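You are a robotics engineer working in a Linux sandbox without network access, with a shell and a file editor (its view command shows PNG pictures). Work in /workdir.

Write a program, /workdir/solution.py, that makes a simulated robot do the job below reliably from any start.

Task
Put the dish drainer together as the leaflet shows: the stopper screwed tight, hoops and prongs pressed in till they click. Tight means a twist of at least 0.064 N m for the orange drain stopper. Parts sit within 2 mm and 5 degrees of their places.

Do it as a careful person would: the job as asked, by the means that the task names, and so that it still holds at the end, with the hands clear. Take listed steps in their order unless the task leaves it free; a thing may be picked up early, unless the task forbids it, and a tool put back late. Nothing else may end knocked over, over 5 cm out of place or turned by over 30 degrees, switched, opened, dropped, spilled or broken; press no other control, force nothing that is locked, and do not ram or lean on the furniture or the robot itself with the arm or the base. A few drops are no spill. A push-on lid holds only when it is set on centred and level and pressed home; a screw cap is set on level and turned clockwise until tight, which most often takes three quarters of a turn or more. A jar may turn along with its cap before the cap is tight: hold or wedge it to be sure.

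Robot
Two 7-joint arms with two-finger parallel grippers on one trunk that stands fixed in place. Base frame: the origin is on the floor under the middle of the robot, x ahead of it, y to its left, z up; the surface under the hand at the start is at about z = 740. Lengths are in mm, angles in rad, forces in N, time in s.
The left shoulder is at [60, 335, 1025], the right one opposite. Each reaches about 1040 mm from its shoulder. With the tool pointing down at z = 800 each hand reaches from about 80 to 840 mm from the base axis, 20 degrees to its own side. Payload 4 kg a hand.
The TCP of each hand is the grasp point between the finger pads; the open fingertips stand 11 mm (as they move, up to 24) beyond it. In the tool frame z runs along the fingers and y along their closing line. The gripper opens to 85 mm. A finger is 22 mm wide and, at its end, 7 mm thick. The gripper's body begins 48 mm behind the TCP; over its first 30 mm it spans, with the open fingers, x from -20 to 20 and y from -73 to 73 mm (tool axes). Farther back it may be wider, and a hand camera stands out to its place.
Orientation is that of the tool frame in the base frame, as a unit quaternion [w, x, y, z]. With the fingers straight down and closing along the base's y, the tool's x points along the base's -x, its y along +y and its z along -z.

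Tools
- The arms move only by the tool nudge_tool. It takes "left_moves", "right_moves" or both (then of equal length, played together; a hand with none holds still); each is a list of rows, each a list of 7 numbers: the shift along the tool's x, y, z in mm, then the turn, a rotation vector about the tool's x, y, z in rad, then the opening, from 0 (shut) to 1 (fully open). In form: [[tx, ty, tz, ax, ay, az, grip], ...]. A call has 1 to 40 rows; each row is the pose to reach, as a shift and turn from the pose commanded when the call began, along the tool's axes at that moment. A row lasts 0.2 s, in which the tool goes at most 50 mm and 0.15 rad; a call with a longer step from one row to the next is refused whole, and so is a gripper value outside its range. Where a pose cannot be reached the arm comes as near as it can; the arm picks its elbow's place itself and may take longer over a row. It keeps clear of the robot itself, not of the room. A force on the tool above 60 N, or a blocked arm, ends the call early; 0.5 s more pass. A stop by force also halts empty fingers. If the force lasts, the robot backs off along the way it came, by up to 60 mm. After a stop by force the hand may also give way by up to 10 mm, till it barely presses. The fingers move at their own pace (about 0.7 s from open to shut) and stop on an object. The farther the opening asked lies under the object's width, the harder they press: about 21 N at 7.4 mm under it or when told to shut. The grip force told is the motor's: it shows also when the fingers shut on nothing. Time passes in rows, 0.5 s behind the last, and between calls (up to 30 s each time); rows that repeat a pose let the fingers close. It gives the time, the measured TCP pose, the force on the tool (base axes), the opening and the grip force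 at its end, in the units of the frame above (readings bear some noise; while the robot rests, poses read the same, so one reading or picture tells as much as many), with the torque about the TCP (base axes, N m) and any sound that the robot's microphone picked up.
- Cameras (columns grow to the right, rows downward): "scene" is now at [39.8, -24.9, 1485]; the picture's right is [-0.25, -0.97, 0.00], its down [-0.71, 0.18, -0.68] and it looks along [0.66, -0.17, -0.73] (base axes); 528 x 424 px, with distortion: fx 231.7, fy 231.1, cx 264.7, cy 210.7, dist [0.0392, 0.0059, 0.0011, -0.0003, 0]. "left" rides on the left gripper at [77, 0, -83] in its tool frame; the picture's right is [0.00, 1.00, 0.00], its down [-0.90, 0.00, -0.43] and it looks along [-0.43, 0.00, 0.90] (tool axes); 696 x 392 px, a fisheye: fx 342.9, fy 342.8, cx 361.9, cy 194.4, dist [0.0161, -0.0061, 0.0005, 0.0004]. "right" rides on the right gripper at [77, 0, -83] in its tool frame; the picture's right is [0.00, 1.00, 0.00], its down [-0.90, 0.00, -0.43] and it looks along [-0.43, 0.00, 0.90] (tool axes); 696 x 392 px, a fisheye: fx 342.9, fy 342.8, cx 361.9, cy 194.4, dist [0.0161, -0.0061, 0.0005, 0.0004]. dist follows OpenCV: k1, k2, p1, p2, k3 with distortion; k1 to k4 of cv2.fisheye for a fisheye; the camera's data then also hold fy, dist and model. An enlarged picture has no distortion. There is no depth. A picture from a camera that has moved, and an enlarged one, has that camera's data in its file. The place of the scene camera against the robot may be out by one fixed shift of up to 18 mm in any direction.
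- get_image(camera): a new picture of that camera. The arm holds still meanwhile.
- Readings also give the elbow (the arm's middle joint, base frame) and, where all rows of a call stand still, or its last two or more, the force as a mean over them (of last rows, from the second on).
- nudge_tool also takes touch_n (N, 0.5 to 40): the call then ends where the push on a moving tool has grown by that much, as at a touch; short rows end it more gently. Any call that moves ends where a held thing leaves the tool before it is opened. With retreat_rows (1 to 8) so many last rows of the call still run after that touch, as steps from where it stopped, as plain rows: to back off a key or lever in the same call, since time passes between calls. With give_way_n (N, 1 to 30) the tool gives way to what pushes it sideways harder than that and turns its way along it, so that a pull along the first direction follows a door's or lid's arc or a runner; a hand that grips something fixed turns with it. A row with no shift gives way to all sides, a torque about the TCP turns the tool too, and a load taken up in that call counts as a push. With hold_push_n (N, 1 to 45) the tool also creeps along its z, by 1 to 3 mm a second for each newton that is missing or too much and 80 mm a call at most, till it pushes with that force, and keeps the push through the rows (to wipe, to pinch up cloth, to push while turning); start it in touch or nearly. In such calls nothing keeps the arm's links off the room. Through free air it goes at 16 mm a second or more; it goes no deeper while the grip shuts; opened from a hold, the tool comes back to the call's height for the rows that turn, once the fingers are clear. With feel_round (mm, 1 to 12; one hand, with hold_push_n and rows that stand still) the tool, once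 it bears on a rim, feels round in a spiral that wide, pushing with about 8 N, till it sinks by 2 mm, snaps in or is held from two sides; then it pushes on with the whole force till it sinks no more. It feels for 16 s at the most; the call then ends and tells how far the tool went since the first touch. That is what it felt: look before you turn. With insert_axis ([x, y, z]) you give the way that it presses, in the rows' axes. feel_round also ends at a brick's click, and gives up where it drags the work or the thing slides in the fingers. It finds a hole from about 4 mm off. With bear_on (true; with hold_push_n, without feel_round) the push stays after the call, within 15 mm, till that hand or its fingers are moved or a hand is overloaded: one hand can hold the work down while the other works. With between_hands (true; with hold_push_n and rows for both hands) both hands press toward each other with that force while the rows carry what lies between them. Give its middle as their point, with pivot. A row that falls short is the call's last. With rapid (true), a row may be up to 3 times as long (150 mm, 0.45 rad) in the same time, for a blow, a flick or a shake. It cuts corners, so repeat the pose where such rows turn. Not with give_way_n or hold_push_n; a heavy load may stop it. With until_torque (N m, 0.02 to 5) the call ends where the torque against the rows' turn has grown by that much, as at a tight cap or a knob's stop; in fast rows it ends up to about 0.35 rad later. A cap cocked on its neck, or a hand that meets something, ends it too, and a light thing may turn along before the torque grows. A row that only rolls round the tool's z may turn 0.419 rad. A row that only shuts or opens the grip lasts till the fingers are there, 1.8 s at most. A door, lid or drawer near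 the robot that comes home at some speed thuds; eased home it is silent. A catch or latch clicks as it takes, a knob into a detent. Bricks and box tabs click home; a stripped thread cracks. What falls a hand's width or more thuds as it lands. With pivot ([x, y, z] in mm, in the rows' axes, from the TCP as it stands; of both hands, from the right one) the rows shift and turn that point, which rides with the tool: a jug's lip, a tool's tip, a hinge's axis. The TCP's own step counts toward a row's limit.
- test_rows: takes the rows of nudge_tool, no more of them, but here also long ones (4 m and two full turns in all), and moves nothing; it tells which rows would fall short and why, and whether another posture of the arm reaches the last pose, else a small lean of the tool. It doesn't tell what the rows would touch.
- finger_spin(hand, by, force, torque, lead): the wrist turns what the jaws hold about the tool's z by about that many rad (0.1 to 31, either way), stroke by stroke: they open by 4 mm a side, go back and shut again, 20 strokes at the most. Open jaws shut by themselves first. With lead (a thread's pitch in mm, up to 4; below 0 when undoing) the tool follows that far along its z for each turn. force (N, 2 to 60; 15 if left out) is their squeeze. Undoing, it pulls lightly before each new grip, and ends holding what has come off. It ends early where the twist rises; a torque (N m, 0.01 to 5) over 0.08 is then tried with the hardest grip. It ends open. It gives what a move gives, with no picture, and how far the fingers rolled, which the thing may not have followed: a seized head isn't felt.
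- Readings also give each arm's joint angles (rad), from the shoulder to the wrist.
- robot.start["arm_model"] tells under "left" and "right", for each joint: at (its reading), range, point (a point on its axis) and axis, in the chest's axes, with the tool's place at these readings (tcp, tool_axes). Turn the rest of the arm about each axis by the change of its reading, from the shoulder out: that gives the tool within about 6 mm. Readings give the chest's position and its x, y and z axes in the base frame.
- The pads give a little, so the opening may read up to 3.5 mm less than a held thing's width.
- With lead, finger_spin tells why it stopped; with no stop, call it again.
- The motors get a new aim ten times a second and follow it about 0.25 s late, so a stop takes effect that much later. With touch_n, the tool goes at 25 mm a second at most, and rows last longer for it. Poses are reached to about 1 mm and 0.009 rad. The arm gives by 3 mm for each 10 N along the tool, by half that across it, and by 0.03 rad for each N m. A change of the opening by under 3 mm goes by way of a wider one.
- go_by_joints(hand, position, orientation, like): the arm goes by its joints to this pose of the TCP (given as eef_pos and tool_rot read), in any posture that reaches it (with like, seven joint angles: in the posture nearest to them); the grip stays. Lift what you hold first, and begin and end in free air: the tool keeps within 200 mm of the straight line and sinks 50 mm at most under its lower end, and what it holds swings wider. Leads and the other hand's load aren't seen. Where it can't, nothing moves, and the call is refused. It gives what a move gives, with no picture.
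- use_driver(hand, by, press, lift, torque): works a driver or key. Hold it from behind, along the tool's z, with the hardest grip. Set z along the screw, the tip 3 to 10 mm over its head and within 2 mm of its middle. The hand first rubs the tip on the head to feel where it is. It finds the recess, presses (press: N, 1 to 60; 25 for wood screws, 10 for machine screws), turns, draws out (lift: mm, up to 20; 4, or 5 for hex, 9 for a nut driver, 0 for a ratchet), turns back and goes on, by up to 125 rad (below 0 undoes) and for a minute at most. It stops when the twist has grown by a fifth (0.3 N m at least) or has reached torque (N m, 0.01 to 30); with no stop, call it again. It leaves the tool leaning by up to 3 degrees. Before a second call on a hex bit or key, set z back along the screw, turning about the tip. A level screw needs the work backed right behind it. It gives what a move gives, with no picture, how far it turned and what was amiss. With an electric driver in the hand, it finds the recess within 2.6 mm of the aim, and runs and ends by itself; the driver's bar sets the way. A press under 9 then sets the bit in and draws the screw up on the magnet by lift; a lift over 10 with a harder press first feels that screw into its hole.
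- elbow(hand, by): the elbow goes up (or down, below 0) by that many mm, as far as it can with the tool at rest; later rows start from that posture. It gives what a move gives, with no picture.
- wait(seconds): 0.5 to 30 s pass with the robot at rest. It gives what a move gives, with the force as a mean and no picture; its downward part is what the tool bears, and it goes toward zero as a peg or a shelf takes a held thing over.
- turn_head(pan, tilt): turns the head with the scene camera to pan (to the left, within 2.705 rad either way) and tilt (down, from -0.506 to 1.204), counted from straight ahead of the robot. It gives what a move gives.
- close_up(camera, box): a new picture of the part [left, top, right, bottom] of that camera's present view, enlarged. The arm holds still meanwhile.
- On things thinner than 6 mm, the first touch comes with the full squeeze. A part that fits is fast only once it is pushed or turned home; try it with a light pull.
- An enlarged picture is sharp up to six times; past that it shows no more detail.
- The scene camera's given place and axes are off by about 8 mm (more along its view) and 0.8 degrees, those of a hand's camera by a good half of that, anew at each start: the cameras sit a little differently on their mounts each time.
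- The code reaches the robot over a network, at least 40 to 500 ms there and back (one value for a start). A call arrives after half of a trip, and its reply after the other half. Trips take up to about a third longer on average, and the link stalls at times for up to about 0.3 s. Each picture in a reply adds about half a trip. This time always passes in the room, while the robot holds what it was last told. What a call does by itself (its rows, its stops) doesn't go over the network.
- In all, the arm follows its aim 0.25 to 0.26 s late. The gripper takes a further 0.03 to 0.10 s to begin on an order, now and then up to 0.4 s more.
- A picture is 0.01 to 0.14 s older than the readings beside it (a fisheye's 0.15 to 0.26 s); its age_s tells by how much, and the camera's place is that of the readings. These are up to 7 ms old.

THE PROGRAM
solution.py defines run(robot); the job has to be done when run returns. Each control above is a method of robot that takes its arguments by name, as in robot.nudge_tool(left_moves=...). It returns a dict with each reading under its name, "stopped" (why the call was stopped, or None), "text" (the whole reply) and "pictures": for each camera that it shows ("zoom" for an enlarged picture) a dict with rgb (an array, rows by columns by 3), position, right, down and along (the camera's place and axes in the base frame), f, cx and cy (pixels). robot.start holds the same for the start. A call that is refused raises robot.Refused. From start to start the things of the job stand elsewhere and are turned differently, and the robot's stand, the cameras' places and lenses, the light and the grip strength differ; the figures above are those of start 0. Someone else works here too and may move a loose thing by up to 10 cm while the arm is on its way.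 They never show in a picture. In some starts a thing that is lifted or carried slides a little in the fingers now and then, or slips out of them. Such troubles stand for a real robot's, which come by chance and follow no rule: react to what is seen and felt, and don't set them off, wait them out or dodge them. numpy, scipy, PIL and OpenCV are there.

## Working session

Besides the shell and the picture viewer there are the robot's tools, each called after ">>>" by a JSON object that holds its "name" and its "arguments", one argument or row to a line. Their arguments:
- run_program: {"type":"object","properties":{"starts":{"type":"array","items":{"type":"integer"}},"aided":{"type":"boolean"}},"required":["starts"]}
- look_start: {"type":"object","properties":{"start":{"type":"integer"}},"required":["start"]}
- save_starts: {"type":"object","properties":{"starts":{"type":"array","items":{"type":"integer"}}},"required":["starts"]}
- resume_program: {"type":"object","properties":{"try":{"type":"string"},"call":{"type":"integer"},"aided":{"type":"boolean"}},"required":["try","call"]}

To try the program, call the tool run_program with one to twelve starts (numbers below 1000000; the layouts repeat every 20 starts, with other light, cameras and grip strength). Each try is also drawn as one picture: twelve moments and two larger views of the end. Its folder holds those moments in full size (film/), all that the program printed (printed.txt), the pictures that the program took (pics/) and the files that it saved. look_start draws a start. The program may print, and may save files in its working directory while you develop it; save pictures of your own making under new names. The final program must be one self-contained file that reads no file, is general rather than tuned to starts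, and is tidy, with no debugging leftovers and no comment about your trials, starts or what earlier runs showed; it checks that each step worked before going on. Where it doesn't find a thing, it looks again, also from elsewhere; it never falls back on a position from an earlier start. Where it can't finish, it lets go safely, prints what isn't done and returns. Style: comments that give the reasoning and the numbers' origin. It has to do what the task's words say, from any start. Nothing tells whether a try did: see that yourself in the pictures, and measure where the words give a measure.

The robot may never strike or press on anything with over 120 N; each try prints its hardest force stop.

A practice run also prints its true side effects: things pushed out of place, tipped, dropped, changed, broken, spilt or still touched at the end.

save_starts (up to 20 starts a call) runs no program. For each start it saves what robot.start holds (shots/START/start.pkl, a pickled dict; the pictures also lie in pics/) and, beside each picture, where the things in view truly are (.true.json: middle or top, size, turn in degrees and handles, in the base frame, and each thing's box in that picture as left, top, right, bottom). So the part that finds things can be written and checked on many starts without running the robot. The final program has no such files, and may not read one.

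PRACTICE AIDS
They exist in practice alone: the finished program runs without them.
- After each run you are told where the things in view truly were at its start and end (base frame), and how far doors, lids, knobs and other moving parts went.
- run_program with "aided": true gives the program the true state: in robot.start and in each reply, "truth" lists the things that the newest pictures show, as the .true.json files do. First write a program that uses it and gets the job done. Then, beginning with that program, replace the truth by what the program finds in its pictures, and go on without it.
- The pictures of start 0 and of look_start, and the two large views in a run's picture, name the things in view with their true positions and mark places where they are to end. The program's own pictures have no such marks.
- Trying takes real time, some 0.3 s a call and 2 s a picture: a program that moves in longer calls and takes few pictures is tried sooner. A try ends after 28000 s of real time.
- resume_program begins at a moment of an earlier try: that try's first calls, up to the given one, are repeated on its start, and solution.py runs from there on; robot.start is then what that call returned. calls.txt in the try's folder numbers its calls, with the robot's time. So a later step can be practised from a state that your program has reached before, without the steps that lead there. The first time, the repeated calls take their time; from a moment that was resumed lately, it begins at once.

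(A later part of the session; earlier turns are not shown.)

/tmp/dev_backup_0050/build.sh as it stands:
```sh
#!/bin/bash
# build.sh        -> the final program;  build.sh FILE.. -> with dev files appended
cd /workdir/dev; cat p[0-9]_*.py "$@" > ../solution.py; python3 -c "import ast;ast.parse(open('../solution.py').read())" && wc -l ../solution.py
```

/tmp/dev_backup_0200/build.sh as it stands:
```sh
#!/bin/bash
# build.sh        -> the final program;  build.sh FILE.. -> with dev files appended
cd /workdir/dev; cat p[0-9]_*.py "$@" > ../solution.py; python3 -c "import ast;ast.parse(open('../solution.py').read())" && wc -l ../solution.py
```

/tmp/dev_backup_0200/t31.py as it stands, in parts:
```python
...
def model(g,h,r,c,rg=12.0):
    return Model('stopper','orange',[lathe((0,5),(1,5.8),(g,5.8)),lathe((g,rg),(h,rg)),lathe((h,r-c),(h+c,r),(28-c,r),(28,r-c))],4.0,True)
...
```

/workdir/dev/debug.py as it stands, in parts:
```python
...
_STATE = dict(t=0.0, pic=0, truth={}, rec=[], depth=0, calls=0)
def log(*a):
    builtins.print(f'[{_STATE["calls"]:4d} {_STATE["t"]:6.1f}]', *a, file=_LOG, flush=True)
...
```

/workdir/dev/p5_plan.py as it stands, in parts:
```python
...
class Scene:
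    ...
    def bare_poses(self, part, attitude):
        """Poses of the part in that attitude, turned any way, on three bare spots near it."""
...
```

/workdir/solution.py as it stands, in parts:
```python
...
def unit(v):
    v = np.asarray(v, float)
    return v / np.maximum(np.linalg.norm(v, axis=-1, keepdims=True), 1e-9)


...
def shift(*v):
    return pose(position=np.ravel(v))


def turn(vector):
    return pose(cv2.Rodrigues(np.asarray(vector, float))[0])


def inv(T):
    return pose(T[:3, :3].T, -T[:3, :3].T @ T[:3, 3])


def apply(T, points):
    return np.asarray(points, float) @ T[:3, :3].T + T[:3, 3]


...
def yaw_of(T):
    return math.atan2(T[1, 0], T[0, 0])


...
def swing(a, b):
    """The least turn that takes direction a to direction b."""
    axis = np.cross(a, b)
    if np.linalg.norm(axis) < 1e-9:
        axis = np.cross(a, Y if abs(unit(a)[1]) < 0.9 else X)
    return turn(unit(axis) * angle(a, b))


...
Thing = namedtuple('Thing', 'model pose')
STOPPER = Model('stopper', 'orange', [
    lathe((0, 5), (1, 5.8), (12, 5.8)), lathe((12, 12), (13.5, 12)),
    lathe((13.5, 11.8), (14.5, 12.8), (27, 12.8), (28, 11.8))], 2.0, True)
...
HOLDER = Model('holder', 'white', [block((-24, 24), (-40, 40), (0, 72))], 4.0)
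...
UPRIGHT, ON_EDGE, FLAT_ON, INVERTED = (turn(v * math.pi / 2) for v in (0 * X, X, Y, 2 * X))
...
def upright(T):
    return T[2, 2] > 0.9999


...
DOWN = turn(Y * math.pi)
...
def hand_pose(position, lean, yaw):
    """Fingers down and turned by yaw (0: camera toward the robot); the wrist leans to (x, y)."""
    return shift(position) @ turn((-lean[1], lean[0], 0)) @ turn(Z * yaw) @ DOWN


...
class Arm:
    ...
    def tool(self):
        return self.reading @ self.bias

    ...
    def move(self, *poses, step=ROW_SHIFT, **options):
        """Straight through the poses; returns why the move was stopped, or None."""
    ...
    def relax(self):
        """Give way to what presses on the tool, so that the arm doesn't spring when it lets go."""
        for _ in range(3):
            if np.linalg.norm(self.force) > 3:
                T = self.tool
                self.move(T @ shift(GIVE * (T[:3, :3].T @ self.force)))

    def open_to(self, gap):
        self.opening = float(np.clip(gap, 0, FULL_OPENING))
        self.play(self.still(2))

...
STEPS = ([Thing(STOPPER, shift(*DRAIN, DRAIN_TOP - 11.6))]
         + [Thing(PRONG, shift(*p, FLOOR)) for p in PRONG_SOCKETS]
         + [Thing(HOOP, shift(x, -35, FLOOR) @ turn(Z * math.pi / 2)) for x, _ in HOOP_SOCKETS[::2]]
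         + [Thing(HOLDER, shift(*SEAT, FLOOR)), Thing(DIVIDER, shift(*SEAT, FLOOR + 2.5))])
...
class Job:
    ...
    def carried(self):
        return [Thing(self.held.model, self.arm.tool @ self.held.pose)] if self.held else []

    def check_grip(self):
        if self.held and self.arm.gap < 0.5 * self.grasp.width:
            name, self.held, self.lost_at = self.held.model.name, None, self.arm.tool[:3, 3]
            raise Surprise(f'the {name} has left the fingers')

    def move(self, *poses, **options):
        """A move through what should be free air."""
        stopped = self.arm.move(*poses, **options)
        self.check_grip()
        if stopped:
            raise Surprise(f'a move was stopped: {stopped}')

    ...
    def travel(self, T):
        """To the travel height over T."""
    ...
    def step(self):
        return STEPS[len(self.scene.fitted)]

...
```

```bash
cd /workdir; cat dev/p2_vision.py
```

```text
# ---------------------------------------------------------------------------- pictures

# The hand camera in the tool frame, from the task's data: 25.5 degrees toward the fingers.
MOUNT = shift(77, 0, -83) @ turn(-Y * math.atan2(0.43, 0.90)) @ turn(Z * math.pi / 2)
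WOOD = np.array([1.0, 0.76, 0.53])      # the table's colour, to which each picture is balanced


class Shot:
    """One picture of the hand camera, with the camera's data and the fingers' gap."""

    def __init__(self, picture, gap, lens=np.eye(4), tint=1.0):
        self.rgb = np.asarray(picture['rgb'])
        self.height, self.width = self.rgb.shape[:2]
        axes = np.stack([picture['right'], picture['down'], picture['along']], 1)
        self.given = pose(Rotation.from_matrix(axes).as_matrix(), picture['position'])
        self.tool, self.gap = self.given @ inv(MOUNT), gap
        self.f = np.array([picture['f'], picture.get('fy', picture['f'])], float)
        self.fisheye = picture['dist'] if picture.get('model') == 'fisheye' else None
        # A fisheye picture's centre is counted from the first pixel's corner, not its middle.
        self.middle = np.array([picture['cx'], picture['cy']]) - 0.5 * (self.fisheye is not None)
        self.corrected(lens, tint)

    def corrected(self, lens, tint):
        """lens: the camera's true pose in its given frame.  tint: gains for red, green and blue."""
        self.frame, self.tint, self.maps = self.given @ lens, tint, {}
        return self

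    def pixels(self, c):
        """Pixels of points given in the camera's frame."""
        q = c[..., :2] / np.maximum(c[..., 2:], 1e-3)
        if self.fisheye is not None:
            r = np.linalg.norm(q, axis=-1, keepdims=True) + 1e-9
            t = np.arctan(r)
            q = q / r * t * np.polyval([*self.fisheye[::-1], 1], t * t)
        return q * self.f + self.middle

    def project(self, points):
        return self.pixels(apply(inv(self.frame), points))

    def within(self, uv, margin=0.0):
        lit = np.linalg.norm(uv - self.middle, axis=-1) < 1.12 * self.f[0] - margin    # the lens shows 65 degrees
        return lit & ((uv >= margin) & (uv <= np.array([self.width, self.height]) - 1 - margin)).all(-1)

    def pick(self, image, uv):
        """The nearest pixels of an image that has this picture's size."""
        u = np.clip(uv[..., 0] + 0.5, 0, self.width - 1).astype(int)
        v = np.clip(uv[..., 1] + 0.5, 0, self.height - 1).astype(int)
        return image[v, u]

    def paint(self, depth, pieces):
        """Draw convex pieces (base frame) into a depth picture."""
        to_camera = inv(self.frame)
        for c in sorted((apply(to_camera, p) for p in pieces), key=lambda c: -c[:, 2].mean()):
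            if c[:, 2].min() > 10:
                outline = cv2.convexHull(np.clip(self.pixels(c), -9999, 9999).round().astype(np.int32))
                cv2.fillConvexPoly(depth, outline, float(c[:, 2].mean()))
        return depth

    def cover(self, things=()):
        """Depth picture of what may hide other things: the fingers and the given (model, pose)s."""
        if 'fingers' not in self.maps:
            depth = np.full((self.height, self.width), 1e6, np.float32)
            self.paint(depth, [apply(self.tool, block(*box)) for box in hand_boxes(self.gap)[:7]])
            self.maps['fingers'] = cv2.erode(depth, np.ones((9, 9), np.uint8))
        pieces = [apply(T, p) for model, T in things for p in model.pieces]
        if not pieces:
            return self.maps['fingers']
        others = self.paint(np.full_like(self.maps['fingers'], 1e6), pieces)
        return np.minimum(self.maps['fingers'], cv2.erode(others, np.ones((5, 5), np.uint8)))

    def smooth(self):
        if 'smooth' not in self.maps:
            self.maps['smooth'] = cv2.GaussianBlur(self.rgb.astype(np.float32), (0, 0), 0.8)
        return self.maps['smooth']

    def colour(self, name):
        """How much each pixel looks like the colour class, from 0 to 1."""
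        if name not in self.maps:
            self.maps[name] = colour_class(self.smooth() * self.tint, name).astype(np.float32)
        return self.maps[name]

    def plan_view(self, image, corner, size, z, step, things=()):
        """An image of this picture's size seen from above on the level z; also where it is valid."""
        xs, ys = (corner[k] + step * np.arange(int(size[k] / step)) for k in (0, 1))
        c = apply(inv(self.frame), np.stack(np.broadcast_arrays(xs[:, None], ys[None], z), -1))
        uv = self.pixels(c)
        valid = (c[..., 2] > 30) & self.within(uv) & (self.pick(self.cover(things), uv) > 1e5)
        return self.pick(image, uv), valid


def ramp(x, low, high):
    return np.clip((x - low) / (high - low), 0, 1)


def colour_class(rgb, name):
    """Green and blue over red tell the things apart at any brightness.  They are about 0.5 and
    0.2 on the orange parts, 0.94 and 0.87 on the white ones, and both over 1.1 on the base."""
    r, g, b = np.moveaxis(rgb + 4.0, -1, 0)
    if name == 'teal':      # blue over green: the cloth has less, the tub more
        return ramp(g / r, 1.05, 1.2) * ramp(b / g, 0.68, 0.78) * ramp(b / g, 1.25, 1.15)
    if name == 'orange':
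        return ramp(g / r, 0.69, 0.61) * ramp(r - b, 12, 28)
    if name == 'wood':
        return ramp(g / r, 0.6, 0.66) * ramp(b / r, 0.78, 0.7) * ramp(g, 40, 60)
    if name == 'black':
        return ramp(np.maximum(r, g), 100, 70) * ramp(g / r, 1.25, 1.1)
    return ramp(b / r, 0.62, 0.74) * ramp(g / r, 1.12, 1.05) * ramp(g, 40, 70)


def tint_of(shots, table):
    """The gains that give the middle of the table its usual colour in this light."""
    views = [s.plan_view(s.smooth(), (300, -600), (400, 800), table, 5.0) for s in shots]
    rgb = np.vstack([image[valid] for image, valid in views])
    rgb = rgb[colour_class(rgb, 'wood') > 0.1] + 4.0
    return WOOD / np.median(rgb / rgb[:, :1], 0) if len(rgb) > 100 else 1.0


# ---------------------------------------------------------------------------- edge fitting
# An edge list holds points in the model's frame, the edge's normal in the picture, and a cue:
# OUTLINE (the model's colour ends along the normal) or RISE (it gets brighter along the normal).

OUTLINE, RISE = 0, 1


def outline_edges(model, shot, M):
    """Points on the model's silhouette; M is its pose in the camera's frame."""
    hulls, found = [], []
    for piece in model.pieces:
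        c = apply(M, piece)
        if c[:, 2].min() < 10:
            continue
        q = c[:, :2] / c[:, 2:]
        order = cv2.convexHull(q.astype(np.float32), returnPoints=False)[:, 0]
        a, b = q[order], q[np.roll(order, -1)]
        normal = unit((b - a) @ [[0, -1], [1, 0]])
        normal *= np.sign(((a - a.mean(0)) * normal).sum())
        hulls.append((normal, (normal * a).sum(1)))
        # Spread the points evenly round the outline, about 7 pixels apart.
        ends = np.r_[0, np.cumsum(np.linalg.norm(b - a, axis=1))]
        s = np.linspace(0, ends[-1], int(np.clip(ends[-1] * shot.f[0] / 7, 6, 240)), endpoint=False)
        s += ends[-1] / len(s) / 2
        k = np.clip(np.searchsorted(ends, s) - 1, 0, len(a) - 1)
        t = ((s - ends[k]) / np.maximum(np.diff(ends)[k], 1e-12))[:, None]
        p0, p1 = piece[order][k], piece[np.roll(order, -1)][k]
        found.append((p0 + t * (p1 - p0), p1 - p0, normal[k]))
    if not found:
        return np.zeros((0, 3)), np.zeros((0, 2)), np.zeros(0, int)
    points, tangents, outward = (np.vstack(part) for part in zip(*found))
    c = apply(M, points)
    beyond = c[:, :2] / c[:, 2:] + outward * 1.5 / shot.f[0]
    free = np.all([(beyond @ n.T - d).max(1) > 0 for n, d in hulls], 0)
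    normals = picture_normals(shot, M, points, tangents)
    normals *= np.sign((normals * outward).sum(1))[:, None]
    return points[free], normals[free], np.full(free.sum(), OUTLINE)


def picture_normals(shot, M, points, tangents):
    along = shot.pixels(apply(M, points + 0.1 * unit(tangents))) - shot.pixels(apply(M, points))
    return unit(along @ [[0, -1], [1, 0]])


def rising_edges(shot, M, points, tangents, brighter):
    """Edges across which the picture gets brighter in the given direction of the model."""
    normals = picture_normals(shot, M, points, tangents)
    away = shot.pixels(apply(M, points + 0.1 * brighter)) - shot.pixels(apply(M, points))
    return points, normals * np.sign((normals * away).sum(1))[:, None], np.full(len(points), RISE)


def rectangle(centre, half, z, spacing):
    """Points along a level rectangle, with the outward direction at each."""
    rows = []
    for k, side in itertools.product((0, 1), (-1, 1)):
        for t in np.arange(-half[1 - k] + 3, half[1 - k] - 2.9, spacing):
            p, n = np.zeros(3), np.zeros(3)
            p[k], p[1 - k], n[k] = side * half[k], t, side
            rows.append(np.r_[p + (*centre, z), n])
    return np.array(rows)


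def base_walls():
    """Rows of (point, the way its wall faces, upper or lower) for the base's sharp edges.

    Bores and the seat have a lead-in of 1.5 to 2 mm; the outer edges are rounded by 1 mm."""
    rows = []
    for place, top, outer, bore in SOCKETS:
        out = circle(1.0, n=28)
        rows += [np.c_[out * bore + (*place, top - 1.5), -out, np.ones(28)],
                 np.c_[out * (outer - 0.3) + (*place, top - 1), out, np.ones(28)],
                 np.c_[out * outer + (*place, FLOOR), out, -np.ones(28)]]
    for half, facing, z, up in ((SEAT_INNER, -1, SEAT_TOP - 1.9, 1), (SEAT_INNER, -1, FLOOR, -1),
                                (SEAT_OUTER, 1, SEAT_TOP - 0.8, 1), (SEAT_OUTER, 1, FLOOR, -1)):
        r = rectangle(SEAT, half, z, 3.0)
        rows.append(np.c_[r[:, :3], facing * r[:, 3:], np.full(len(r), up)])
    return np.vstack(rows)


BASE_WALLS = base_walls()
# Rows of (point, the way to the middle of the rim) for both edges of the holder's rim.
HOLDER_RIM = np.vstack([rectangle((0, 0), (21.5, 37.5), 71.8, 4.0),
                        rectangle((0, 0), (24.0, 40.0), 71.8, 4.0) * (1, 1, 1, -1, -1, -1)])
BASE_OUTLINE = Model('base', 'teal', [np.vstack([
    lathe((1, 11), (9, 16), (21.7, 17.7), at=(x, y, 0)) for x in (-132, 132) for y in (-82, 82)])], 30.0)


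def edges_of(model, shot, M):
    """Lit from above, walls are darker than the level surfaces that they meet."""
    eye = inv(M)[:3, 3]
    if model is BASE:
        sight = unit(eye - BASE_WALLS[:, :3])       # from low down, the rim hides the sockets
        rows = BASE_WALLS[((sight * BASE_WALLS[:, 3:6]).sum(1) > 0.1) & (sight[:, 2] > 0.3)]
        return rising_edges(shot, M, rows[:, :3], np.cross(Z, rows[:, 3:6]), rows[:, 6:] * Z)
    edges = outline_edges(model, shot, M)
    if model is HOLDER and unit(eye - 72 * Z)[2] > 0.3:     # its walls take on the table's colour
        rim = rising_edges(shot, M, HOLDER_RIM[:, :3], np.cross(Z, HOLDER_RIM[:, 3:]), HOLDER_RIM[:, 3:])
        edges = tuple(np.concatenate(pair) for pair in zip(edges, rim))
    return edges


def seek_edges(model, shot, M, reach, cover):
    """Search up to `reach` mm across each of the model's edges for that edge in the picture.

    Returns the points, their normals and cues, the pixels found, mm per pixel, and which were found."""
    points, normals, cue = edges_of(model, shot, M)
    c = apply(M, points)
    uv = shot.pixels(c)
    keep = (c[:, 2] > 20) & shot.within(uv, 4) & (shot.pick(cover, uv) > c[:, 2] + 3)
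    if model.colour != 'teal':      # a foot in a black stand shows no edge
        keep &= shot.pick(shot.colour('black'), uv - 2 * normals) < 0.5
    points, normals, cue, uv = points[keep], normals[keep], cue[keep], uv[keep]
    scale = c[keep, 2] / shot.f[0]
    if not len(points):
        return points, normals, cue, uv, scale, np.zeros(0, bool)
    half = int(np.clip(reach / np.median(scale), 2, 60))
    steps = np.arange(-half - 4, half + 5)
    line = uv[:, None] + steps[None, :, None] * normals[:, None]
    along = (normals @ [[0, -1], [1, 0]])[:, None]

    def sample(image):
        return sum(cv2.remap(image, (line + k * along).astype(np.float32), None, cv2.INTER_LINEAR,
                             borderMode=cv2.BORDER_REPLICATE) for k in (-1.5, 0, 1.5)) / 3

    rgb = sample(shot.smooth())
    change = (rgb[:, 2:] - rgb[:, :-2])[:, 2:-2]
    level = rgb.mean(2)[:, 3:-3] + 40
    strength = np.where((cue == RISE)[:, None], change.sum(2) / math.sqrt(3),
                        np.linalg.norm(change, axis=2)) / level
    mine = sample(shot.colour(model.colour))
    least = 0.25 if model.colour == 'white' else 0.03      # white in the shade looks like wood
    trust = np.where((cue == RISE)[:, None], 1.0, np.clip(mine[:, :-6] - 0.8 * mine[:, 6:], least, 1))
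    inner = strength[:, 1:-1]
    peak = (inner >= strength[:, :-2]) & (inner >= strength[:, 2:])
    nearness = np.exp(-0.7 * (steps[4:-4] / half) ** 2)
    score = np.sqrt(np.maximum(inner, 0)) * peak * trust[:, 1:-1] * nearness
    best, rows = score.argmax(1), np.arange(len(points))
    left, mid, right = (strength[rows, best + k] for k in range(3))
    offset = best - half + np.clip(0.5 * (left - right) / np.minimum(left - 2 * mid + right, -1e-6), -1, 1)
    found = (mid > 0.04) & (score[rows, best] > 0.03)
    return points, normals, cue, uv + offset[:, None] * normals, scale, found


def edges_in_view(model, T, shots, others):
    """How many of the model's edge points the shots should show, if it is at T."""
    return sum(len(seek_edges(model, s, inv(s.frame) @ T, 1.0, s.cover(others))[0]) for s in shots)


def fit_edges(model, shots, places, sigma, reaches, covers):
    """Least squares on the edges, searching ever closer.

    places(x) gives the model's pose in each camera for the parameters x, which start at 0 and
    are expected within sigma.  Returns x, and for each edge point in view: whether it agrees,
    its normal in the picture and its shot's number."""
    # One more parameter lets the outline grow by 0.3 mm or so; else blur would pass for nearness.
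    sigma = np.r_[sigma, 0.3]
    x = np.zeros(len(sigma))
    for reach in reaches:
        seen = [seek_edges(model, shot, M, reach, cover) for shot, M, cover in zip(shots, places(x), covers)]
        _, normals, cue, target, scale, found = (np.concatenate(column) for column in zip(*seen))

        def misses(x):
            uv = np.vstack([shot.pixels(apply(M, s[0])) for shot, M, s in zip(shots, places(x), seen)])
            return ((uv - target) * normals).sum(1) * scale + x[-1] * (cue == OUTLINE)

        r = misses(x)
        slope = np.stack([(misses(x + d) - r) / 1e-3 for d in np.diag(sigma * 1e-3)], 1)
        step = np.zeros(len(x))
        for width in (0.6, 0.4, 0.25, 0.2, 0.2):
            spread = np.maximum(width * reach, 0.6 * scale)
            # Neighbouring points share their errors: eight of them count as one measurement.
            w = found / (1 + ((r + slope @ step) / spread) ** 2) ** 2 / spread ** 2 / 8
            step = -np.linalg.solve((slope.T * w) @ slope + np.eye(len(x)), (slope.T * w) @ r + x / sigma)
        x = x + step * sigma
        x[-1] = np.clip(x[-1], -0.5, 0.5)
    allowed = 0.9 if model is STOPPER else 0.45     # its knurl has grooves 1.2 deep
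    agree = found & (np.abs(misses(x)) < np.maximum(allowed, 1.1 * scale))
    return x, agree, normals, np.repeat(np.arange(len(shots)), [len(s[0]) for s in seen])


def share_of(agree):
    """The share of the edge points that agree; a handful of them proves nothing."""
    return agree.sum() / max(len(agree), 25)


def refine(model, T, shots, sigma, reaches, others=(), axes=np.eye(4), centre=None):
    """Fit a pose near T.  sigma: three shifts and three turns, along the axes of `axes`.

    Returns the pose and the share of the edges in view that agree with it."""
    centre = model.centre if centre is None else centre

    def placed(x):
        return axes @ nudged(inv(axes) @ T, x, centre)

    views = [inv(s.frame) for s in shots]

    def places(x):
        P = placed(x)
        return [V @ P for V in views]

    x, agree, _, _ = fit_edges(model, shots, places, sigma, reaches, [s.cover(others) for s in shots])
    return placed(x), share_of(agree)


# ---------------------------------------------------------------------------- finding the base

def base_candidates(shots, table):
    """Places of teal patches that could be the base, the likeliest first."""
    corner, step = np.array([100.0, -900.0]), 4.0
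    views = [s.plan_view(s.colour('teal'), corner, (900, 1500), table + 15, step) for s in shots]
    teal = sum(v * valid for v, valid in views) / np.maximum(sum(valid for _, valid in views), 1)
    mask = cv2.morphologyEx((teal > 0.55).astype(np.uint8), cv2.MORPH_CLOSE, np.ones((3, 3)))
    ranked = []
    for patch in cv2.findContours(mask, cv2.RETR_EXTERNAL, cv2.CHAIN_APPROX_SIMPLE)[0]:
        box = corner + step * cv2.boxPoints(cv2.minAreaRect(patch))[:, ::-1]
        short, long = sorted((box[1] - box[0], box[2] - box[1]), key=np.linalg.norm)
        miss = abs(np.linalg.norm(long) - 305) + abs(np.linalg.norm(short) - 205)
        if miss < 260:
            ranked.append((miss, shift(*box.mean(0), table) @ turn(Z * math.atan2(long[1], long[0]))))
    return [T for _, T in sorted(ranked, key=lambda c: c[0])]


FLAT = 1e-4         # the sigma of a turn or shift that is ruled out
BASE_SEEN = 0.45    # a share of agreeing edges; the base turned end for end gets up to 0.3


def fit_base(T, shots, carried, fitted):
    """From a rough pose: the outline first, then the sockets, which tell its two ends apart."""
    T, _ = refine(BASE_OUTLINE, T, shots, (20, 20, 1, FLAT, FLAT, 0.2), (20, 10, 5, 3), carried)
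    return max((refine(BASE, B, shots, (5, 5, 2, FLAT, FLAT, 0.03), (5, 3, 2, 1, 1),
                       carried + [Thing(model, B @ place) for model, place in fitted])
                for B in (T, T @ turn(Z * math.pi))), key=lambda fit: fit[1])


def calibrate(T, shots):
    """The camera's true place on its mount, and the base's pose, from views all round it.

    The task gives the mount's error as some 5 mm and half a degree.  Also returns, for each
    view, the share of the base's edges that agree."""
    covers = [s.cover() for s in shots]

    def fit(model, lens, T, spread, reaches):
        def both(x):
            return nudged(lens, x), nudged(T, np.r_[x[6:9], 0, 0, x[9]])

        def places(x):
            L, B = both(x)
            return [inv(s.given @ L) @ B for s in shots]

        sigma = (4, 4, 6, 0.01, 0.01, 0.01, spread, spread, 2, spread / 150)
        x, agree, _, view = fit_edges(model, shots, places, sigma, reaches, covers)
        return (*both(x), np.array([share_of(agree[view == k]) for k in range(len(shots))]))

    lens, T, _ = fit(BASE_OUTLINE, np.eye(4), T, 20, (25, 15, 8, 4, 2))
    return max((fit(BASE, lens, T @ turn(Z * a), 4, (3, 2, 1.2, 0.8, 0.8)) for a in (0, math.pi)),
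               key=lambda result: result[2].mean())
```

```bash
cd /workdir; cat dev/p3_find.py
```

```text
# ---------------------------------------------------------------------------- the table from above

def consensus(shots, colour, corner, size, z, step):
    """The share of the shots that show the colour at each place of the level z."""
    views = [s.plan_view(s.colour(colour), corner, size, z, step) for s in shots]
    return sum(v * valid for v, valid in views) / np.maximum(sum(valid for _, valid in views), 2)


class Plan:
    """The table from above: where it is bare, where parts may lie and how high, and the black stands."""

    CORNER, SIZE, STEP = np.array([100.0, -1100.0]), (950, 1700), 2.0

    def __init__(self, shots, base):
        def seen(colour, height):
            return consensus(shots, colour, self.CORNER, self.SIZE, base[2, 3] + height, self.STEP)

        self.table, self.wood = base[2, 3], seen('wood', 0)
        # A gap in the wood that is far wider than any part is the floor, the leaflet, the tub or the cloth.
        on_base = self.footprint(BASE, base, 25)
        self.open = self.shrunk(~self.shrunk(~(self.shrunk(self.wood > 0.6, 8) | on_base), 85), 70)
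        self.stands = cv2.GaussianBlur(seen('black', BOARD + 6) + 0.3 * (1 - seen('wood', BOARD + 2)), (0, 0), 2)
        self.stands *= self.shrunk(self.open, 22) & ~on_base
        # A part may rest on the base's rim and sockets, and on a board even if that isn't found.
        self.floor = np.where(self.footprint(BASE, base, 6), 22.0, BOARD)

    def shrunk(self, mask, radius):
        return self.STEP * cv2.distanceTransform(mask.astype(np.uint8), cv2.DIST_L2, 5) > radius

    def footprint(self, model, T, margin):
        cells = (apply(T, model.corners)[:, :2] - self.CORNER) / self.STEP
        outline = cv2.convexHull(cells[:, ::-1].astype(np.int32))
        return ~self.shrunk(cv2.fillConvexPoly(np.ones(self.wood.shape, np.uint8), outline, 0), margin)

    def at(self, image, points):
        cells = np.clip((points[..., :2] - self.CORNER) / self.STEP + 0.5, 0, np.array(image.shape) - 1)
        return image[tuple(np.moveaxis(cells.astype(int), -1, 0))]

    def find_board(self, board, others):
        """The pose at which the board's black stands show, with wood beside them; or None."""
        taken = np.any([self.footprint(*other, 5) for other in others] + [self.stands < 0.4], 0)
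        spots = (self.CORNER + self.STEP * np.argwhere(~taken)) @ (1, 1j)
        yaws, n = np.arange(0, 360, 1.5) * DEG, len(board.black)
        pattern = np.exp(1j * yaws)[:, None] * ((np.array(board.black + board.bare) - board.black[-1]) @ (1, 1j))
        best, least = None, 0.2
        for spot in spots:
            points = spot + pattern
            shown = np.minimum(self.at(self.stands, np.stack([points.real, points.imag], -1)), 0.8)
            score = shown[:, :n].mean(1) - shown[:, n:].mean(1)
            if score.max() > least:
                least = score.max()
                best = shift(spot.real, spot.imag, self.table) @ turn(Z * yaws[score.argmax()])
        return None if best is None else best @ shift(-np.r_[board.black[-1], 0])


# ---------------------------------------------------------------------------- finding the parts

UPRIGHT, ON_EDGE, FLAT_ON, INVERTED = (turn(v * math.pi / 2) for v in (0 * X, X, Y, 2 * X))
SELF_STANDING = (STOPPER, HOLDER)       # the others stand only in a stand or socket


class Search:
    """Where each view shows a part's colour, projected onto the table under a box of the room."""

    STEP, RIM = 2.0, 130.0

    def __init__(self, model, shots, low, high, known, plan):
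        self.model, self.plan, self.low, self.high, self.corner = model, plan, low, high, low[:2] - self.RIM
        self.views = []
        for shot in shots:
            image = np.dstack([shot.colour(model.colour), shot.colour('black')])
            image, valid = shot.plan_view(image, self.corner, (high - low)[:2] + 2 * self.RIM, low[2], self.STEP, known)
            valid[[0, -1]] = valid[:, [0, -1]] = False
            # Thin parts must not fall between the probes; a black stand may hide a part's foot.
            black = 0.55 * image[..., 1]
            on, round_it = (np.maximum(c, black) for c in (cv2.dilate(image[..., 0], np.ones((3, 3))), image[..., 0]))
            # Views from afar count less.
            eye = shot.frame[:3, 3]
            spots = self.corner + self.STEP * np.moveaxis(np.indices(valid.shape), 0, -1)
            sight = valid * ramp(np.linalg.norm(spots - eye[:2], axis=-1) / (eye[2] - low[2]), 2.2, 0.9)
            self.views.append((eye, np.dstack([on * sight, round_it * sight, sight]).astype(np.float32)))
        # The probes, from the part's middle: all over it, then just inside its outmost corners.
        self.random = np.random.default_rng(0)
        self.inside = self.random.choice(skin(model.pieces, 3.0, -1.0), 32) - model.centre
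        if model is HOLDER:         # five on each face
            face = [(0, 0), *itertools.product((-0.8, 0.8), repeat=2)]
            self.inside = np.array([np.roll((side, a, b), k) for a, b in face for k in range(3)
                                    for side in (-1, 1)]) * (24, 40, 36)
        ways = unit(self.random.normal(size=(60, 3)) / np.ptp(model.corners, axis=0))
        self.hull = model.corners[np.unique((ways @ model.corners.T).argmax(1))] - model.centre
        self.probes = np.vstack([self.inside, self.hull - unit(self.hull)])

    def spots(self, eye, points):
        drop = (eye[2] - self.low[2]) / np.maximum(eye[2] - points[..., 2:], 1)
        return (eye[:2] - self.corner + (points[..., :2] - eye[:2]) * drop) / self.STEP

    @staticmethod
    def read(image, spots):
        at = np.moveaxis(spots + 0.5, -1, 0).astype(np.intp)
        return np.moveaxis(image.reshape(-1, 3)[np.ravel_multi_index(at, image.shape[:2], 'clip')], -1, 0)

    def agreed(self, points):
        """The share of the views that see each point which show the colour there."""
        on, _, sight = sum(self.read(image, self.spots(eye, points)) for eye, image in self.views)
        return on / np.maximum(sight, 1.6)

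    def match(self, R, points):
        """For each set of probes: the colour on them less that 4 mm outside their outline."""
        total, count, weights = np.zeros(len(points)), np.zeros(len(points)), np.ones(points.shape[:2])
        ways = circle(1.0, n=12)[:, :2]
        if self.model is HOLDER:    # only its upper faces are lit well enough to look white
            facing = np.sign(self.probes) * (abs(self.probes) == (24, 40, 36))
            weights = ramp(R[:, 2] @ facing.T, 0.3, 0.8)
        weights /= weights.sum(1)[:, None]
        for eye, image in self.views:
            rows = self.read(image, self.spots(eye, points[:, :6]))[2].any(1)
            spots = self.spots(eye, points[rows])
            outmost = np.take_along_axis(spots, (ways @ spots.transpose(0, 2, 1)).argmax(2)[..., None], 1)
            on, _, seen = (self.read(image, spots) * weights[rows]).sum(2)
            _, round_it, seen_round = self.read(image, outmost + ways * 4 / self.STEP).mean(2)
            # Glare can spoil a view, so none counts for less than nothing.
            total[rows] += np.maximum((2 * on - seen) * seen_round - round_it * seen, 0)
            count[rows] += seen * seen_round
        return total / np.maximum(count, 1.6)

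    def foot(self, R):
        return (R[:, 2] @ self.hull.T).min(1)

    def score(self, R, p):
        """How likely the part is at these turns and places of its middle, up to about 1."""
        points = self.probes @ R.transpose(0, 2, 1) + p[:, None]
        heights = points[..., 2] - self.low[2]
        clear = (heights - self.plan.at(self.plan.floor, points)).min(1)
        odd = ramp(heights.min(1), -1, -7) + 0.2 * ramp(clear, 2, 15)       # sunk, afloat
        if self.model in SELF_STANDING:
            odd += 0.03 * (R[:, 2, 2] < 0.95)
        else:       # out of a stand it most likely lies flat, and never stands on its head
            odd += 0.15 * ramp(np.ptp(heights, axis=1), 40, 70) + (R[:, 2, 2] < -0.5)
        return self.match(R, points) - odd

    def value(self, T):
        return self.score(T[None, :3, :3], apply(T, self.model.centre)[None])[0]

    def scatter(self):
        """Random poses through the coloured spots of the room, most of them at rest."""
        random, plan = self.random, self.plan
        grid = np.stack(np.meshgrid(*(np.arange(a + 2, b, 5.0) for a, b in zip(self.low, self.high)), indexing='ij'), -1)
        patches, _ = label((self.agreed(grid) > 0.66) & plan.at(plan.open, grid), np.ones((3, 3, 3)))
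        # A wide patch of the colour gets few more tries than a part.
        sizes = np.bincount(patches.ravel())[patches].ravel()
        chance = (patches.ravel() > 0) * np.minimum(sizes / 30, (sizes / 30) ** -0.7) + 1e-9
        n = int(np.clip(chance.sum() * 40, 12000, 40000))
        rests = np.array([UPRIGHT, UPRIGHT, ON_EDGE, ON_EDGE, FLAT_ON, INVERTED])[:, :3, :3]
        R = Rotation.from_rotvec(np.outer(random.uniform(0, 2 * math.pi, n), Z)).as_matrix() @ random.choice(rests, n)
        any_way = np.arange(n) % 4 == 0
        R[any_way] = Rotation.random(any_way.sum(), random_state=0).as_matrix()
        p = random.choice(grid.reshape(-1, 3), n, p=chance / chance.sum())
        p -= np.einsum('nij,nj->ni', R, random.choice(self.inside, n))
        p[:, 2] = self.low[2] + random.uniform(0, plan.at(plan.floor, p)) - self.foot(R)
        return R, p

    def guesses(self):
        """The likeliest poses: random ones are scored, and the better ones are bred."""
        model, random = self.model, self.random
        R, p = self.scatter()
        value = np.concatenate([self.score(R[k:k + 4000], p[k:k + 4000]) for k in range(0, len(p), 4000)])
        for keep, spread in zip((800, 500, 300, 200, 150, 100), (6, 5, 4, 3, 2, 1)):
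            # Only the best pose of each place and attitude lives on, and each region keeps its best
            # few, so that a wide patch of glare doesn't crowd out a part.
            order = np.argsort(-value)
            kind = np.c_[p / 12, 2 * R[:, 2, 2], 2 * abs(R[:, 0, 2 if model.round else 0])].round()
            best = order[np.sort(np.unique(kind[order], axis=0, return_index=True)[1])]
            best = best[np.argsort(0.04 * np.log1p(places_in(p[best, :2] // 70 @ (1, 1000))) - value[best])[:keep]]
            R, p, value = R[best], p[best], value[best]
            for k in range(12):
                free = (1, 1, 1) if k % 2 else (0, 0, 1)      # every other step keeps it resting as it is
                R1 = Rotation.from_rotvec(random.normal(0, spread / model.radius, p.shape) * free).as_matrix() @ R
                p1 = p + random.normal(0, 0.6 * spread, p.shape) * (1, 1, free[0])
                value1 = self.score(R1, p1)
                better = value1 > value
                R[better], p[better], value[better] = R1[better], p1[better], value1[better]
        found = []
        for k in np.argsort(-value):
            T = pose(R[k], p[k]) @ shift(-model.centre)
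            near = [other for _, other in found if np.linalg.norm(apply(T - other, model.centre)) < 40]
            if value[k] > 0.2 and all(model.apart(T, other) > 10 for other in near):
                found.append((value[k] - 0.03 * len(near), T))
        return [T for _, T in sorted(found, key=lambda guess: -guess[0])]


def places_in(groups):
    """For each item, how many earlier ones are of its group."""
    order = np.argsort(groups, kind='stable')
    places = np.empty(len(groups))
    places[order] = np.arange(len(groups)) - np.searchsorted(groups[order], groups[order])
    return places


def sharpest(shots, point, count=4):
    """The views that show the point in most detail."""
    showing = [s for s in shots if s.within(s.project(point), 15) and s.pick(s.cover(), s.project(point)) > 1e5]
    return sorted(showing, key=lambda s: np.linalg.norm(s.frame[:3, 3] - point) / s.f[0])[:count]


def upright(T):
    return T[2, 2] > 0.9999


def fit_part(model, T, shots, others, spread=4.0):
    """Fit a part that is within about `spread` mm of T; one that stands upright stays so."""
    turning = spread / model.radius
    rising, tipping = (0.7, FLAT) if upright(T) else (spread / 2, turning)
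    reaches = (1.5 * spread, spread, spread / 2, 1.2)
    return refine(model, T, shots, (spread, spread, rising, tipping, tipping, turning), reaches, others)


def variants(model, guess, table):
    """Poses that look much like the guess from afar, each with a bonus for how usual it is."""
    turns = np.arange(0, 360, 90 if model is HOLDER else 180) * DEG
    found = [(guess @ shift(model.centre) @ turn(X * a) @ shift(-model.centre), 0.0) for a in turns]
    if model not in SELF_STANDING:
        found = [(T, bonus) for T, bonus in found if T[2, 2] > -0.5]
    for T, _ in list(found):
        if T[2, 2] > 0.9:
            T = nudged(T, np.r_[0, 0, 0, rotvec(swing(T[:3, 2], Z))], model.centre)
            heights = (0.0, BOARD) if model in SELF_STANDING else (BOARD,)
            found += [(shift(0, 0, table + h - T[2, 3]) @ T, 0.05 if model in SELF_STANDING else 0.3)
                      for h in heights if abs(table + h - T[2, 3]) < 12] + [(T, 0.02)]
    return found


def find_parts(model, count, shots, low, high, known, plan, guesses, anywhere=True):
    """Up to `count` parts of this kind in a box over the table: just at the guesses, or anywhere."""
    search, fits, found = Search(model, shots, low, high, known, plan), [], []
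    for guess in guesses + search.guesses()[:8 + 4 * count] if anywhere else guesses:
        views = sharpest(shots, apply(guess, model.centre))
        for T, bonus in variants(model, guess, low[2]) if anywhere else [(guess, 0.15)]:
            T, share = fit_part(model, T, views, known, 7 if model is HOLDER else 4) if len(views) > 1 else (T, 0)
            value = search.value(T) + 0.3 * (model is HOLDER and T[2, 2] > 0.5)     # its rim is harder to fit
            if share > 0.4 and value + bonus > 0.2:
                fits.append((share + value + bonus, T))
    for _, T in sorted(fits, key=lambda fit: -fit[0]):
        if len(found) < count and all(np.linalg.norm(apply(T - other.pose, model.centre)) > 20 for other in found):
            found.append(Thing(model, T))
    return found
```

```bash
cd /workdir/dev; cat > mode_drop.py <<'E'
# ======== dev only: practise the recovery (drops, forced drags, offset grips, wrong beliefs)
import os, re
_N = int((re.findall(r'start(\d+)', os.getcwd()) or ['-1'])[-1])
log('cwd', os.getcwd(), _N)
DROPS = {66: ((1, 5), 2, ''), 67: ((5, 1), 2, ''), 69: ((11, 12), 2, ''), 70: ((5, 6, 7), 3, ''),
         81: ((1, 5), 2, 'drag'), 82: ((5, 1), 2, 'fish'), 83: ((11, 12), 2, 'bare'), 85: ((11, 12), 2, 'bare drag'), 87: ((0, 11), 2, 'fish')}
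SLIDES = {84, 86}
MOVED = {88}
_TMAX = 1500
if _N in DROPS:
    ORDER, LAST, HOW = DROPS[_N]
    STEPS[:] = [STEPS[k] for k in ORDER] + [s for k, s in enumerate(STEPS) if k not in ORDER]
    _dropped = set(); _forced = set()
    _insert = Job.insert
    def _ins(self, place):
        k = len(self.scene.fitted)
        if k not in _dropped and not (self.held.model is HOLDER and _N % 2 and 'fish' not in HOW):
            _dropped.add(k)
            rng = np.random.default_rng(_N + k)
            way = (place @ inv(self.held.pose) - self.arm.tool)[:3, 3] * (1, 1, 0)
            if 'bare' in HOW:
                spot = self.scene.bare_poses(self.carried[0], FLAT_ON)[0]
                self.travel(shift((apply(spot, self.held.model.centre) - self.arm.tool[:3, 3]) * (1, 1, 0)) @ self.arm.tool)
            else:
                self.travel(shift(rng.uniform(0, 1) * way) @ self.arm.tool)
            self.travel(hand_pose(self.arm.tool[:3, 3], 0.5 * unit(rng.normal(size=2) + (-1, -0.5)), 0) @ turn(Z * -yaw_of(inv(swing(-Z, self.arm.tool[:3, 2])) @ self.arm.tool @ DOWN)))
            self.arm.opening = self.grasp.width + 8
            log('DROP', self.held.model.name)
            self.arm.move(shift((5 if 'bare' in HOW else 25) * unit(way)) @ self.arm.tool, step=12)
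            self.arm.open_to(0); self.check_grip()
        return _insert(self, place)
    Job.insert = _ins
    _take = Job.take
    def _tk(self, attempt):
        sc = self.scene; m = self.step.model; k = len(sc.fitted)
        hide = [p for p in sc.loose if p.model is m and upright(p.pose)]
        if len(hide) == sum(p.model is m for p in sc.loose): hide = []
        sc.loose = [p for p in sc.loose if not any(p is h for h in hide)]; n = len(sc.obstacles); sc.obstacles += hide
        if k in _dropped and k not in _forced and any(p.model is m for p in sc.loose):
            _forced.add(k)
            if 'drag' in HOW: self.fumbled = True
            if 'fish' in HOW: self.destinations = lambda near: iter(())
        try: return _take(self, attempt)
        finally:
            del sc.obstacles[n:]; sc.loose += hide; self.__dict__.pop('destinations', None)
    Job.take = _tk
    _install = Job.install
    Job.install = lambda self: len(self.scene.fitted) < LAST and _install(self)
if _N in SLIDES:
    _grip = Job.grip; _rng = np.random.default_rng(_N); _slid = set()
    def _gr(self, model, grasp, goal, gap):
        k = len(self.scene.fitted)
        if k not in _slid:
            _slid.add(k)
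            a = _rng.uniform(0, 2 * math.pi); r = _rng.uniform(5, 9)
            d = shift(r * math.cos(a), 0, r * math.sin(a) * (0.6 if model is STOPPER else 1))
            T0 = self.arm.tool; self.arm.move(T0 @ d, step=2.5, touch_n=4); self.arm.relax()
            goal = self.arm.tool @ inv(T0) @ goal
            log('SLIDE', model.name, np.round((inv(T0) @ self.arm.tool)[:3, 3], 1))
        return _grip(self, model, grasp, goal, gap)
    Job.grip = _gr
if _N in MOVED:
    _take2 = Job.take; _rng = np.random.default_rng(_N); _moved = set()
    def _tk2(self, attempt):
        k = len(self.scene.fitted); sc = self.scene
        if k not in _moved and k in (0, 1, 3, 6, 8, 11, 12):
            _moved.add(k)
            a = _rng.uniform(0, 2 * math.pi); d = shift(_rng.uniform(30, 100) * np.array([math.cos(a), math.sin(a), 0]))
            log('MOVED', 'base' if k in (3, 8) else self.step.model.name, np.round(d[:3, 3]))
            if k in (3, 8): sc.base = d @ sc.base
            else: sc.loose = [Thing(p.model, d @ p.pose) if p.model is self.step.model else p for p in sc.loose]
        return _take2(self, attempt)
    Job.take = _tk2
    _TMAX = 2500
_again = Job.look_again
def _la(self, wide):
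    if _STATE['t'] > _TMAX: raise KeyError('time')
    return _again(self, wide)
Job.look_again = _la
E
./build.sh debug.py mode_drop.py; python3 -m pyflakes ../solution.py 2>&1 | head
```

```text
2263 ../solution.py
python3.13: No module named pyflakes
```

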